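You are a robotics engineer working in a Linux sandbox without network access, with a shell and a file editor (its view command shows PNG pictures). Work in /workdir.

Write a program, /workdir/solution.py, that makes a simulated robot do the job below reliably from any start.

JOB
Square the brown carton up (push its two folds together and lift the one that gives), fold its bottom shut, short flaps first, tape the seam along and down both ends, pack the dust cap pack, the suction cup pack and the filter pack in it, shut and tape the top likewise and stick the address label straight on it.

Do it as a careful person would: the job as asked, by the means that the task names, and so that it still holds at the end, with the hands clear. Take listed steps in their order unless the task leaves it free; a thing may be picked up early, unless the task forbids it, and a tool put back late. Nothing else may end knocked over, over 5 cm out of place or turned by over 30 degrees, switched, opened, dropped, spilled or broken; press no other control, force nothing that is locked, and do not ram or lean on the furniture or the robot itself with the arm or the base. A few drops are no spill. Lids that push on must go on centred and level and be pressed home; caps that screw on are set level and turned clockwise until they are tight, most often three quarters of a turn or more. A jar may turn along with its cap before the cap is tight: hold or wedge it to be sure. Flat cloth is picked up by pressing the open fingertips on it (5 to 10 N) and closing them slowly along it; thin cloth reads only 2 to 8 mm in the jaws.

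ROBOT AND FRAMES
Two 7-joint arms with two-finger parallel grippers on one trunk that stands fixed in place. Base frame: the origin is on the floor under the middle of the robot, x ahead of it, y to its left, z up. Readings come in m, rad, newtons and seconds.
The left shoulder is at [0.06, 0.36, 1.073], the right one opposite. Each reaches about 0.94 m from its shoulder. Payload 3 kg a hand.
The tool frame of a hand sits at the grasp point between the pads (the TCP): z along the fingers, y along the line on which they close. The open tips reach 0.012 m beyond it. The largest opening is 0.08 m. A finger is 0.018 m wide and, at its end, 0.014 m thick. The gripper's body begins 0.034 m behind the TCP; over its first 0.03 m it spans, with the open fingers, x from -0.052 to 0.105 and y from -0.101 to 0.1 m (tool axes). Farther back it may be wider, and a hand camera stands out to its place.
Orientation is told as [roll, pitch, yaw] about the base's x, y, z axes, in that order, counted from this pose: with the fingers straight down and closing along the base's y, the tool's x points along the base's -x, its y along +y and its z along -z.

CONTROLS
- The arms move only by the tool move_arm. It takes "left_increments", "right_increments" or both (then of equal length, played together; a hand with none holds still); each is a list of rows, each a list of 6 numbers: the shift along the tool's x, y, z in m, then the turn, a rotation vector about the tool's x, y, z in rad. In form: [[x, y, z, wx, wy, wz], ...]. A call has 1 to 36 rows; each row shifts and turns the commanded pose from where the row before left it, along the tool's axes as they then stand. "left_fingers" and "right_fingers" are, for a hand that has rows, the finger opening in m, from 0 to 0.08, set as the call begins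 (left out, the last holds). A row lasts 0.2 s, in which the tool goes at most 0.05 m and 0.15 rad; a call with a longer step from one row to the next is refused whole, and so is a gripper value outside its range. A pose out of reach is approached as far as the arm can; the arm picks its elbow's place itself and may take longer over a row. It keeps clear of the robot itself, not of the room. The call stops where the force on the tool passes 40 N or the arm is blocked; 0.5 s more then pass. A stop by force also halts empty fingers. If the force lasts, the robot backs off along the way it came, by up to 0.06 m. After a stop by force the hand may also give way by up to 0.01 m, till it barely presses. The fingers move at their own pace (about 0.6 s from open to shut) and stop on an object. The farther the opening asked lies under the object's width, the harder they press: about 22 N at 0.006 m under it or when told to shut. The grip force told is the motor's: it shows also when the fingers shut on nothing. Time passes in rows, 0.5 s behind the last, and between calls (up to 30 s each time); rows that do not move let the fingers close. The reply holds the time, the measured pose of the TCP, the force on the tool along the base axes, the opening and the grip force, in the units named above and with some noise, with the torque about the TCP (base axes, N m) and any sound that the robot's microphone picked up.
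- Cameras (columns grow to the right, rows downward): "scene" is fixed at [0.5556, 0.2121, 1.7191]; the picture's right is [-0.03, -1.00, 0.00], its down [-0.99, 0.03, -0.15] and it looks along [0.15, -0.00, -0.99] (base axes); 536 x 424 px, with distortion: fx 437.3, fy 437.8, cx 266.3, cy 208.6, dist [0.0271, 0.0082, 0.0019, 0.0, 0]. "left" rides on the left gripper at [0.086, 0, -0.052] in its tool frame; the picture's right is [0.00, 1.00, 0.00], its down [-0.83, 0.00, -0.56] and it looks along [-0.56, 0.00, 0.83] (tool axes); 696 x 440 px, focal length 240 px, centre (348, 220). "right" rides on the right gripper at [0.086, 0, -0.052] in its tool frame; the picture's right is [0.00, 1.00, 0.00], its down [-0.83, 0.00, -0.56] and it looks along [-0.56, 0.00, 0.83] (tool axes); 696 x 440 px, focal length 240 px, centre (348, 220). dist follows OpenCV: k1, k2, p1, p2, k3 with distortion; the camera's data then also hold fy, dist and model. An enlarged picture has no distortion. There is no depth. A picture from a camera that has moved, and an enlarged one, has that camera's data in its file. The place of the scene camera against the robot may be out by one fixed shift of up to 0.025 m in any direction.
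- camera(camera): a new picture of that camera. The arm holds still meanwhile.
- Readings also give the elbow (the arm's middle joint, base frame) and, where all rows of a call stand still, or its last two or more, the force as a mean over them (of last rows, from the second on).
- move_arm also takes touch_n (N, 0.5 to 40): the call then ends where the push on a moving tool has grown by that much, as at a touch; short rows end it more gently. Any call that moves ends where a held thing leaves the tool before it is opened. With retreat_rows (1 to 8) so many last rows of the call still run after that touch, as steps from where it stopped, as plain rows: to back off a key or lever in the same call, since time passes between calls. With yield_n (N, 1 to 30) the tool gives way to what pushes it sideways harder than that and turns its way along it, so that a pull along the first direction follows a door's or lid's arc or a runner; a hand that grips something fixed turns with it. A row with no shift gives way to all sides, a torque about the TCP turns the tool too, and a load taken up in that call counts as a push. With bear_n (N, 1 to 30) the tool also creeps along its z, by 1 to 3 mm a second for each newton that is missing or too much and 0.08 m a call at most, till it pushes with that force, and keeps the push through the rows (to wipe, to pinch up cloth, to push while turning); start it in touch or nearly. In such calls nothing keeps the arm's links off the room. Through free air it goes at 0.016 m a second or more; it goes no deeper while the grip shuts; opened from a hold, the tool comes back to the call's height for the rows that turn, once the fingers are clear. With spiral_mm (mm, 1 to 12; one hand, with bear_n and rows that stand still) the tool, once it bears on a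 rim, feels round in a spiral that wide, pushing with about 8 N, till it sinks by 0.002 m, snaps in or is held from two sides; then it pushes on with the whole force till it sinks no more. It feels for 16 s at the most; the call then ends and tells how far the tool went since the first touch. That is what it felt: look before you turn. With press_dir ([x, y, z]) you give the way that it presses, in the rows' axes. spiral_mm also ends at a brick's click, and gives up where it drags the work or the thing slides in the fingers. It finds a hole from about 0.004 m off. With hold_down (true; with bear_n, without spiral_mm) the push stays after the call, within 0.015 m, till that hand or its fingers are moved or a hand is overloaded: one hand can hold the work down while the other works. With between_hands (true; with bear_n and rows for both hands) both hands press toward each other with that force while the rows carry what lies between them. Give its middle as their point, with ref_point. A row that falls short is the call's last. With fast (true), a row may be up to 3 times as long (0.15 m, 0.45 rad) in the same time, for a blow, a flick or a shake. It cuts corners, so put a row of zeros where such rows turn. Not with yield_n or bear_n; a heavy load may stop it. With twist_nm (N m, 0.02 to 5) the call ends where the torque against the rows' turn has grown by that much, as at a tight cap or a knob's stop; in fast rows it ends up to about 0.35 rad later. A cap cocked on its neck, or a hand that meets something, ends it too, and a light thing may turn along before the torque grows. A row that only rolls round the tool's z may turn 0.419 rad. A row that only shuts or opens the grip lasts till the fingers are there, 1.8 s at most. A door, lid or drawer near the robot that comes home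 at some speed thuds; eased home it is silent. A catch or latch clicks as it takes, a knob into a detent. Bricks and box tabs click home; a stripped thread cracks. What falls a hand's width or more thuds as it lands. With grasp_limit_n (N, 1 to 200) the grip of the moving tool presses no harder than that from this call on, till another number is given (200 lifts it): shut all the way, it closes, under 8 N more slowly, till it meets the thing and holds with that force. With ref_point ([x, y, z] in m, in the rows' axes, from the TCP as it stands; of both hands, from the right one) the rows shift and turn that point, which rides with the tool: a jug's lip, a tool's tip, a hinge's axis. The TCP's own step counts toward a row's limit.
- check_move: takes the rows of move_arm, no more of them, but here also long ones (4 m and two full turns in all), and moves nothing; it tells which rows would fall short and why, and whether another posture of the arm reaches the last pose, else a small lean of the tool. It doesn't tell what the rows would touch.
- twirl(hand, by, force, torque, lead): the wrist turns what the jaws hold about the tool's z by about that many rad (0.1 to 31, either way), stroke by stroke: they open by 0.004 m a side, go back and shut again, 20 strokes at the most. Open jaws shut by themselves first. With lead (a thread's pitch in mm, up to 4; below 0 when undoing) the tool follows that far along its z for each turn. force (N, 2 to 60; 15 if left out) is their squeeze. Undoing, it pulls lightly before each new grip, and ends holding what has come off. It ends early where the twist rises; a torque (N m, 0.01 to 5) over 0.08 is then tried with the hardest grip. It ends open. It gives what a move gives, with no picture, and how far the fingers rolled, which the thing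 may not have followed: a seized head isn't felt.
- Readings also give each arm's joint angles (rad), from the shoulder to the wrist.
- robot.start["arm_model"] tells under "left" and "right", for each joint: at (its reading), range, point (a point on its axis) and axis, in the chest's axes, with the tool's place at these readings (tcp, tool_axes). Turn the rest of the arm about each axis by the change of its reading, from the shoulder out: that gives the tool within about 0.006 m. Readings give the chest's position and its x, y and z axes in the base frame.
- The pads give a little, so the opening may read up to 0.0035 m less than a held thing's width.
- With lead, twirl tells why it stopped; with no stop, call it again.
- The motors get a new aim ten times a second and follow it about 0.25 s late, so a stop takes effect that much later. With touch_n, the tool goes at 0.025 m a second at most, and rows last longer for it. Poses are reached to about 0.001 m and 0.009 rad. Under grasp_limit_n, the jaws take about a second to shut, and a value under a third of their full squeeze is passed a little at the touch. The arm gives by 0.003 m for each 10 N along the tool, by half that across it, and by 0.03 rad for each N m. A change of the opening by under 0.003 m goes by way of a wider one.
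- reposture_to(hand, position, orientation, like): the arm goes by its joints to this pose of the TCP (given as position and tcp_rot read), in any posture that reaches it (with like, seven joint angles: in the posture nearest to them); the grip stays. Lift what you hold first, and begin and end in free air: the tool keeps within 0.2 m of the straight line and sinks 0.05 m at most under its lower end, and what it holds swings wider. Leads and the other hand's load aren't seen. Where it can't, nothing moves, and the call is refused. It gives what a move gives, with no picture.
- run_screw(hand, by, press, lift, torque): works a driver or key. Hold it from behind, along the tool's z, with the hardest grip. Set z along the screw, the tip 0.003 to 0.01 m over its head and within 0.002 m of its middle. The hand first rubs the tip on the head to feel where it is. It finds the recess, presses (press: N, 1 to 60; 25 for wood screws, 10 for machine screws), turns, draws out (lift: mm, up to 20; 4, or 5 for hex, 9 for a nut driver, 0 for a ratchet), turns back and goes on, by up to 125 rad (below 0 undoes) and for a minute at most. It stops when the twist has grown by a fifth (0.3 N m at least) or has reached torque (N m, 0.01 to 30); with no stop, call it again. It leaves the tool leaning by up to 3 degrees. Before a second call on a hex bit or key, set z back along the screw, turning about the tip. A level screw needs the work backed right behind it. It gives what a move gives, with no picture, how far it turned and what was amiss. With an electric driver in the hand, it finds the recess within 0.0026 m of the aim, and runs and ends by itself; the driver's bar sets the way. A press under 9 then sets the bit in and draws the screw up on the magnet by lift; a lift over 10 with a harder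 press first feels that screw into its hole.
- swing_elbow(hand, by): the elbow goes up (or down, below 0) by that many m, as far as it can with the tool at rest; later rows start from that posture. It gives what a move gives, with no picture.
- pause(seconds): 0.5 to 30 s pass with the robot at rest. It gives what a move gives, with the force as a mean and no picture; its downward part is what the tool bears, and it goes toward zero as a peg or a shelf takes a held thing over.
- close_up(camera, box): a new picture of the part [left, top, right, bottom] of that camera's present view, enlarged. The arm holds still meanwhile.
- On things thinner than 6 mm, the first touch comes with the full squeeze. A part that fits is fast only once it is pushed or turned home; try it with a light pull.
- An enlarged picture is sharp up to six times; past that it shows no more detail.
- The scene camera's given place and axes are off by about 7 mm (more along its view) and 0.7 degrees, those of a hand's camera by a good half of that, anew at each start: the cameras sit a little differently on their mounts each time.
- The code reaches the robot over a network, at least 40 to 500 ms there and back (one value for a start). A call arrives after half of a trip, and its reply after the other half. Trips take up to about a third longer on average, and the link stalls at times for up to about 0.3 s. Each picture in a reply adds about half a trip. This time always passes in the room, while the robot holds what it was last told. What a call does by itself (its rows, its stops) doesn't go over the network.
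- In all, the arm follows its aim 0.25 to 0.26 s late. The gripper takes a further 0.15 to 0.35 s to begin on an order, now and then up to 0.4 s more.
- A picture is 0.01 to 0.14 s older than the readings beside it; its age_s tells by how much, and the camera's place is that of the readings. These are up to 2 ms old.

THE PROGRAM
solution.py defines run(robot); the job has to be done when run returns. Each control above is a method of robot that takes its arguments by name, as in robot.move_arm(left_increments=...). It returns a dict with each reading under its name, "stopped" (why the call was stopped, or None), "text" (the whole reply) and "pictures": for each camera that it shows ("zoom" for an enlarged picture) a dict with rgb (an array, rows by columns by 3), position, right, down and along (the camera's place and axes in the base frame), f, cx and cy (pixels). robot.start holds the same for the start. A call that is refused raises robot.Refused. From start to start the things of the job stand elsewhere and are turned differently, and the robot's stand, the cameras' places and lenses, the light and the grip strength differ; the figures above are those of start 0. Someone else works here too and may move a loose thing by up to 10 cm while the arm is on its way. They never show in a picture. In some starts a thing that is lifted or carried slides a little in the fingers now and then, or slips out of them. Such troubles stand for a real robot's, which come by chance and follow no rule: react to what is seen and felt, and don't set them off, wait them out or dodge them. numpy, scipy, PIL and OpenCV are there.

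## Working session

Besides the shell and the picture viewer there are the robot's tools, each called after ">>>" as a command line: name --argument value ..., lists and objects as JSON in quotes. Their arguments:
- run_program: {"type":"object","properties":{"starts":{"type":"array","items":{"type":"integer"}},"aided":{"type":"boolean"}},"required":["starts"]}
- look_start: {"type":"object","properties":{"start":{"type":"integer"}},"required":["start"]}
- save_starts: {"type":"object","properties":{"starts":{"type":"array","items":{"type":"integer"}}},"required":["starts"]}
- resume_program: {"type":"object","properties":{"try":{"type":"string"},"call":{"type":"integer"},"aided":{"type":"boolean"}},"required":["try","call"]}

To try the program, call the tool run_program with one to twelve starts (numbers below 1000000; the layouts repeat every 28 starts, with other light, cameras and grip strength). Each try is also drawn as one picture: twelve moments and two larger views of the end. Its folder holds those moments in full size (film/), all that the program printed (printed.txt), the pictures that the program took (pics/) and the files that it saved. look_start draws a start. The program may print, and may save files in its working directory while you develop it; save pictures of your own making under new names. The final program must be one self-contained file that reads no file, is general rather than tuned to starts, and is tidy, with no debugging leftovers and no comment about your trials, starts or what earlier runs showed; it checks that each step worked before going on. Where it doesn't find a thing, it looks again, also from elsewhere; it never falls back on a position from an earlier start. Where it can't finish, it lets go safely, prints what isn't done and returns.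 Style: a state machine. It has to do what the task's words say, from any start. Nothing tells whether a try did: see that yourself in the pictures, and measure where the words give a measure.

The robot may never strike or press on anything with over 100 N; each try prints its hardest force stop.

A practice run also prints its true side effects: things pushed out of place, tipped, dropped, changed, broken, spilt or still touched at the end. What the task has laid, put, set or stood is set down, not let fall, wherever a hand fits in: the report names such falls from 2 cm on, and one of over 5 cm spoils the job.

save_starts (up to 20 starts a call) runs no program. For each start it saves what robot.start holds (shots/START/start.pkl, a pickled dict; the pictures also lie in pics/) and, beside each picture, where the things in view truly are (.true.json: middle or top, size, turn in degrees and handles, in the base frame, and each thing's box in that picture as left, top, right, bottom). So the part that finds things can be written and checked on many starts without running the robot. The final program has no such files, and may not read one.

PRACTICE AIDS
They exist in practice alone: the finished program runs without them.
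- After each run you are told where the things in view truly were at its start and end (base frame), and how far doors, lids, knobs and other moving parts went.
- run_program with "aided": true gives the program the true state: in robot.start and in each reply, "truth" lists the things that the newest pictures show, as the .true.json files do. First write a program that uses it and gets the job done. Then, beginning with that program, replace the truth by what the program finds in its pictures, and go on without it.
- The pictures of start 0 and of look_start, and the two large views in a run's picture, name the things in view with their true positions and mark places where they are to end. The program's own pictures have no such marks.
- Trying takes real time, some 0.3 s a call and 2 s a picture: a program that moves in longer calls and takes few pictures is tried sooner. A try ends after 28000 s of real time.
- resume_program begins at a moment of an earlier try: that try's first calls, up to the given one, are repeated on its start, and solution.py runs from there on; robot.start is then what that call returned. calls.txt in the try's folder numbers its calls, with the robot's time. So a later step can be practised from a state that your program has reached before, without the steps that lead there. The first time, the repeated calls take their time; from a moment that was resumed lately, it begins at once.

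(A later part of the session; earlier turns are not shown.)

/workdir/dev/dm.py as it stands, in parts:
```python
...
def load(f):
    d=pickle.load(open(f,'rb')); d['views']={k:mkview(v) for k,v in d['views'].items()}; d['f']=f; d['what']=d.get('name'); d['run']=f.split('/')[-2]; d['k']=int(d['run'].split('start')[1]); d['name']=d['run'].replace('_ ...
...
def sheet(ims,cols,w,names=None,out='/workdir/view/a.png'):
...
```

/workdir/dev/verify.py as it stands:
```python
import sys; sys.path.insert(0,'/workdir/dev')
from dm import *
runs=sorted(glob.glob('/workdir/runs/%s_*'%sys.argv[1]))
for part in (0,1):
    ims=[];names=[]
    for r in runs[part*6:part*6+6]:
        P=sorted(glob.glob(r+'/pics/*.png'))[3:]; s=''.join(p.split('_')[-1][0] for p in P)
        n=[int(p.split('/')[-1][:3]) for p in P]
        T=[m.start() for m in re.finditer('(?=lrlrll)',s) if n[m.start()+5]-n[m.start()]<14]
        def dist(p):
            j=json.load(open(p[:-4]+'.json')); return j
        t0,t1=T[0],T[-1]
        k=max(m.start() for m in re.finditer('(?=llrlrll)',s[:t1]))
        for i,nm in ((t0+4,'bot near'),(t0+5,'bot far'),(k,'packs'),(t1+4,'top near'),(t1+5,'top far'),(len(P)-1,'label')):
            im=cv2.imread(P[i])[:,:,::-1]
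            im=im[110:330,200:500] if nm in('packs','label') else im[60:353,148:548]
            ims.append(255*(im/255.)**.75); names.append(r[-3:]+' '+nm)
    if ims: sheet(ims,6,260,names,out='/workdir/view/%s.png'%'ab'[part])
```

```bash
cd /workdir; sed -i "s/^for part in (0,1):/runs=[r for r in runs if 'Not done' not in open(r+'\/printed.txt').read()] if all(os.path.exists(r+'\/printed.txt') for r in runs) else [r for r in runs if not r.endswith('233')]\nfor part in (0,1):/" dev/verify.py; timeout 100 python3 dev/verify.py 112; cat > /tmp/s.py <<'E'
import sys; sys.path.insert(0,'/workdir/dev')
from dm import *
ims=[];N=[]
for k in (233,229,228,230):
    F=[]
    for f in sorted(glob.glob('/workdir/runs/112_start%d/pics/*_left.json'%k),key=lambda f:int(f.split('/')[-1].split('_')[0])):
        j=json.load(open(f))
        if j['along'][2]<-0.6 and j['position'][1]>0.44 and j['position'][2]>0.95: F.append(f[:-5])
    for f in (F[2],F[-2],F[-1]): ims.append(cv2.imread(f+'.png')[:,:,::-1]); N.append('%d %s'%(k,f.split('/')[-1]))
    G=sorted(glob.glob('/workdir/runs/112_start%d/film/*.png'%k))
    for f in (G[0],G[-1]): ims.append(cv2.imread(f)[:,:,::-1]); N.append('%d %s'%(k,f.split('/')[-1]))
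sheet(ims,5,340,N,out='/workdir/view/c.png')
E
timeout 100 python3 /tmp/s.py
```

```text
(no output)
```

View /workdir/view/a.png

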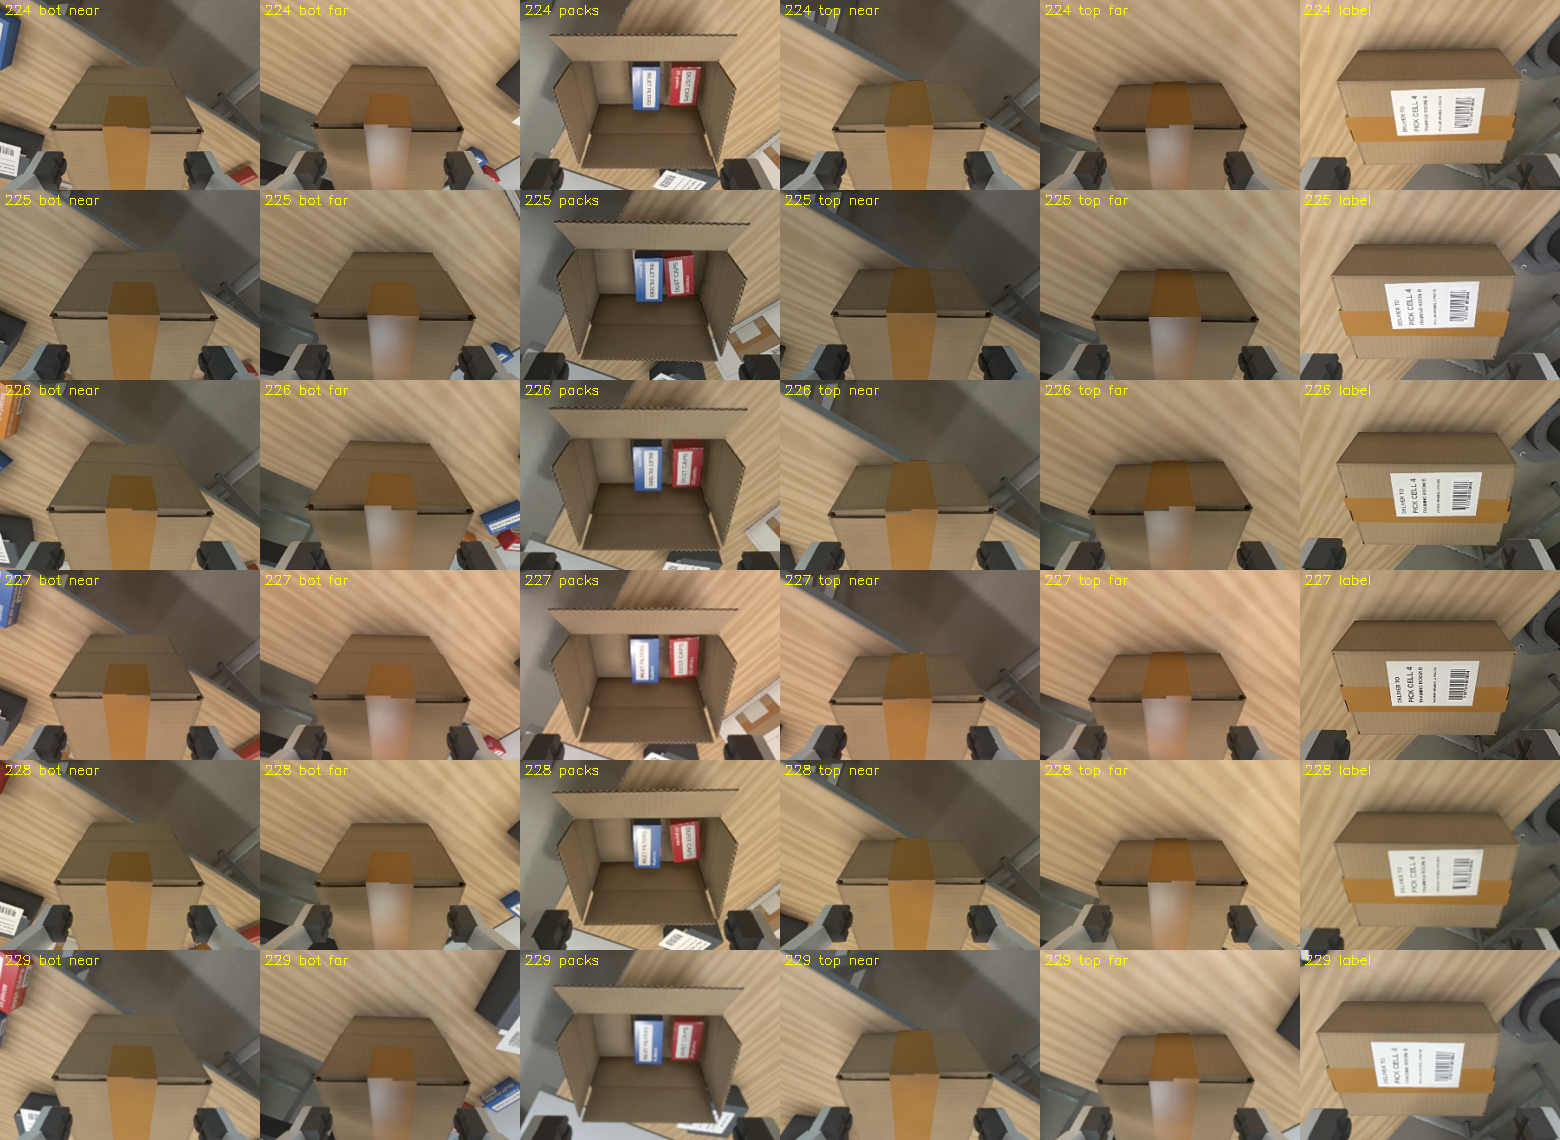

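View /workdir/view/b.png

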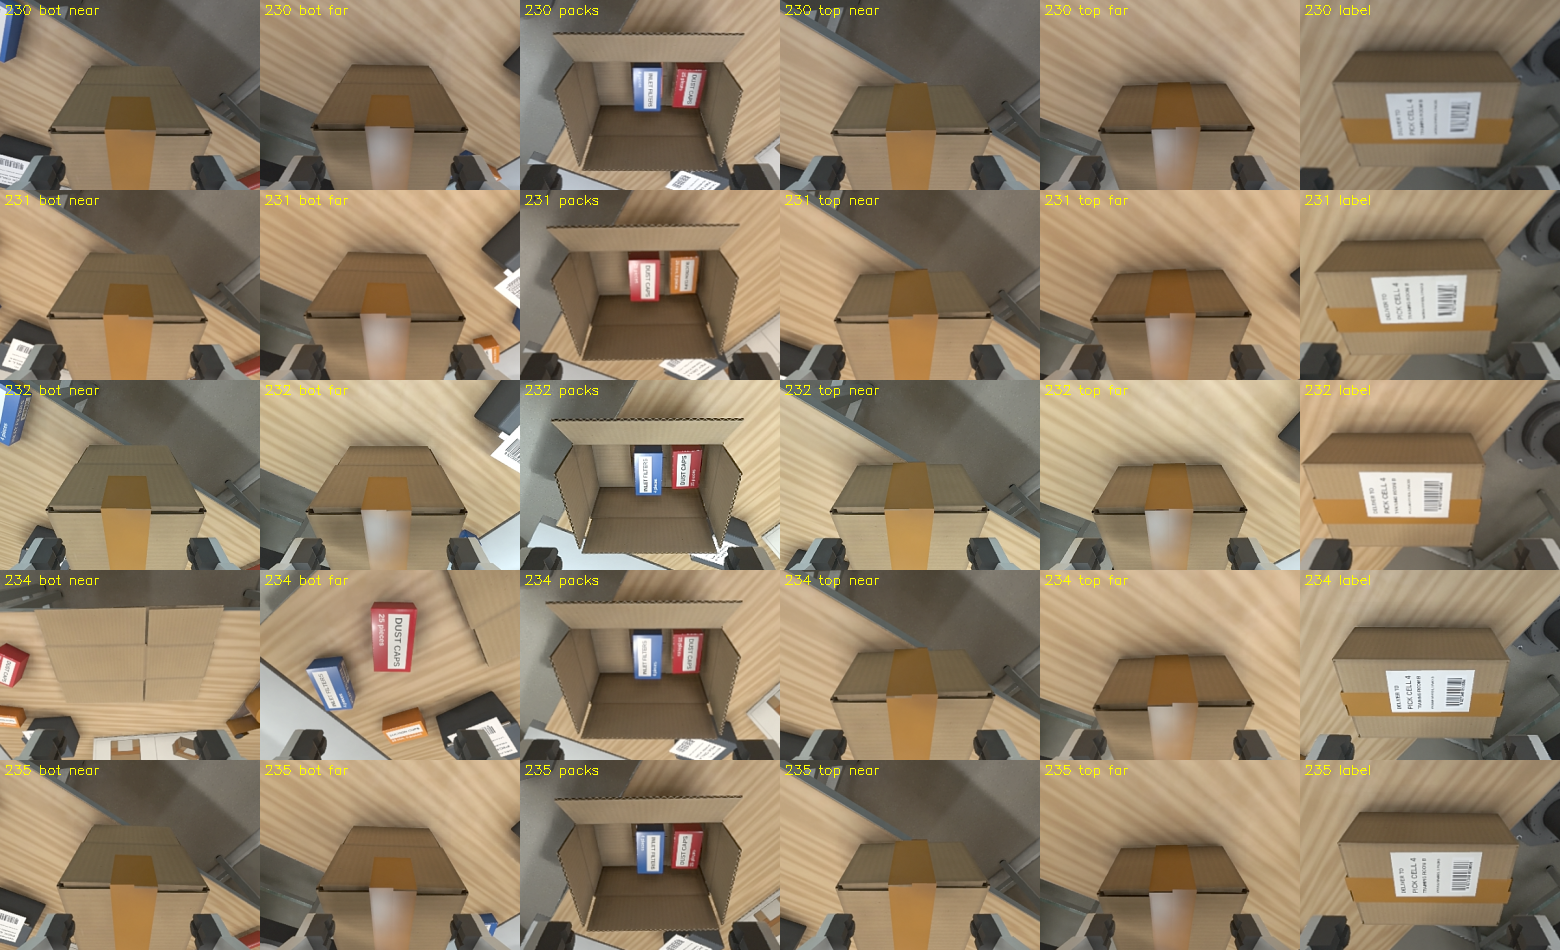

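View /workdir/view/c.png

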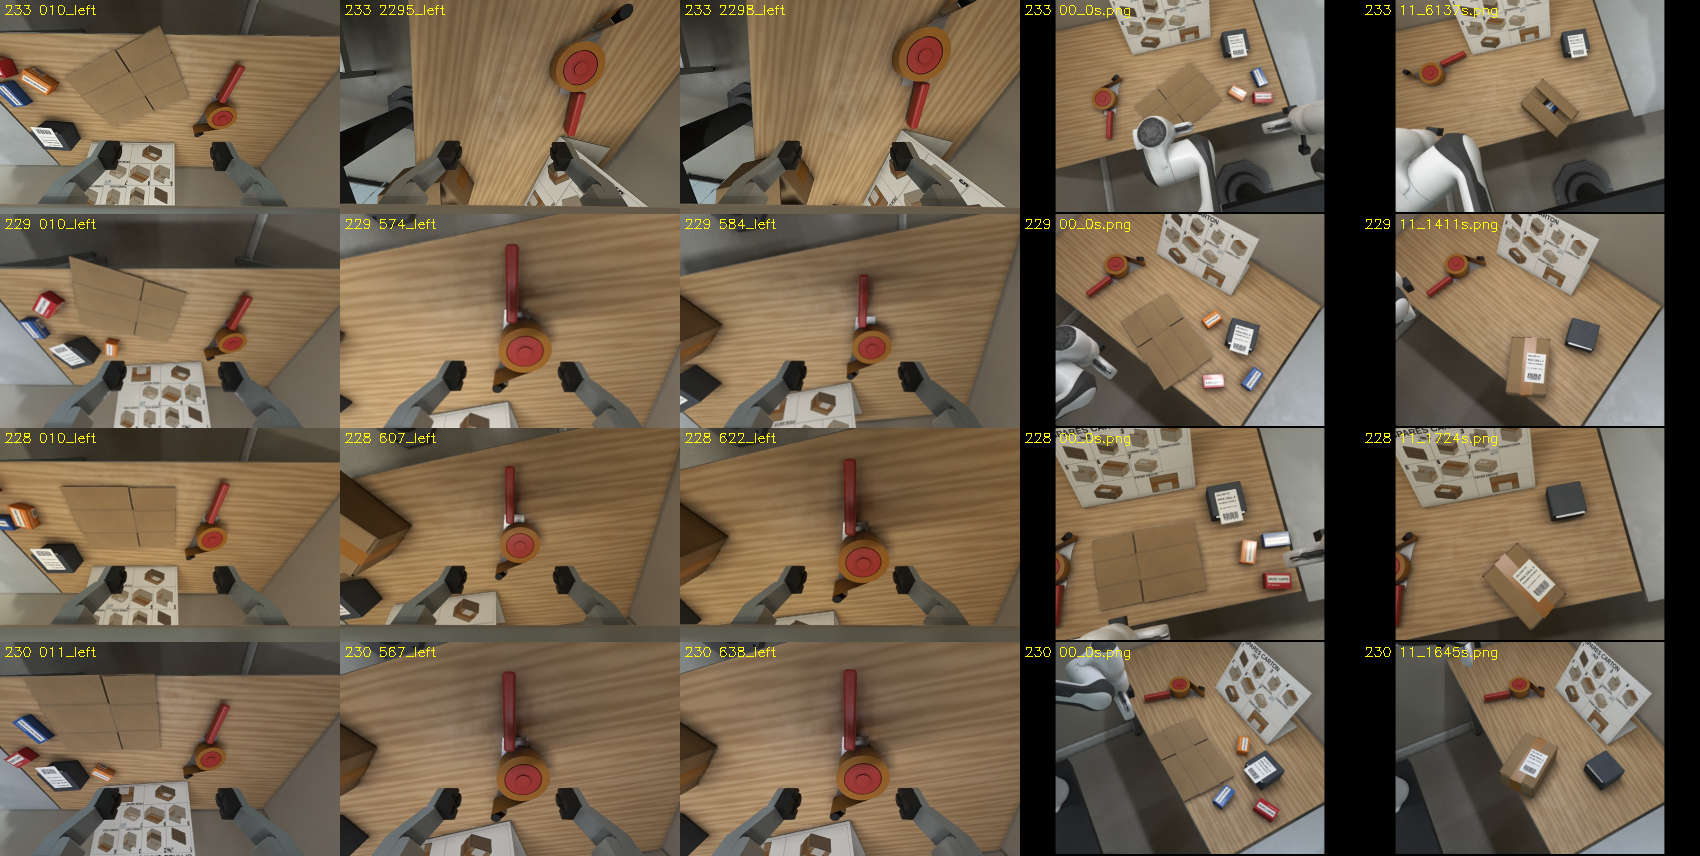

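```bash
cd /workdir; cat > /tmp/s.py <<'E'
import sys; sys.path.insert(0,'/workdir/dev')
from dm import *
ims=[];N=[]
for r in sorted(glob.glob('/workdir/runs/112_*')):
    if r.endswith('233'): continue
    P=sorted(glob.glob(r+'/pics/*.png'))[3:]; s=''.join(p.split('_')[-1][0] for p in P); n=[int(p.split('/')[-1][:3]) for p in P]
    T=[m.start() for m in re.finditer('(?=lrlrll)',s) if n[m.start()+5]-n[m.start()]<14 and n[m.start()]>100]
    k=max(m.start() for m in re.finditer('(?=llrlrll)',s[:T[-1]]))
    L=[m.start() for m in re.finditer('(?=lr)',s[:k])]
    todo=[(L[-1],'2 packs')]+([(T[0]+4,'bot near'),(T[0]+5,'bot far')] if r.endswith('234') else [])
    for i,nm in todo:
        ims.append(255*(cv2.imread(P[i])[60:353,148:548,::-1]/255.)**.75); N.append(r[-3:]+' '+nm)
sheet(ims,5,280,N)
E
timeout 100 python3 /tmp/s.py; cmp solution.py runs/112_start235/solution.py && echo same
```

```text
same
```

View /workdir/view/a.png

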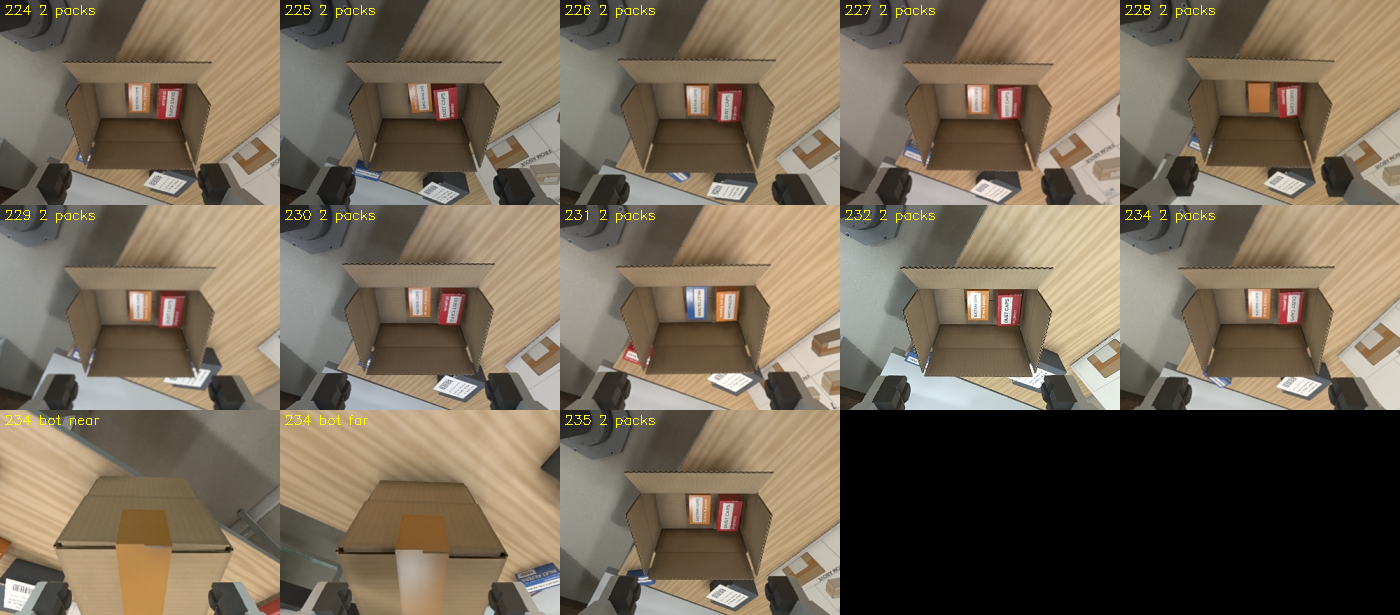

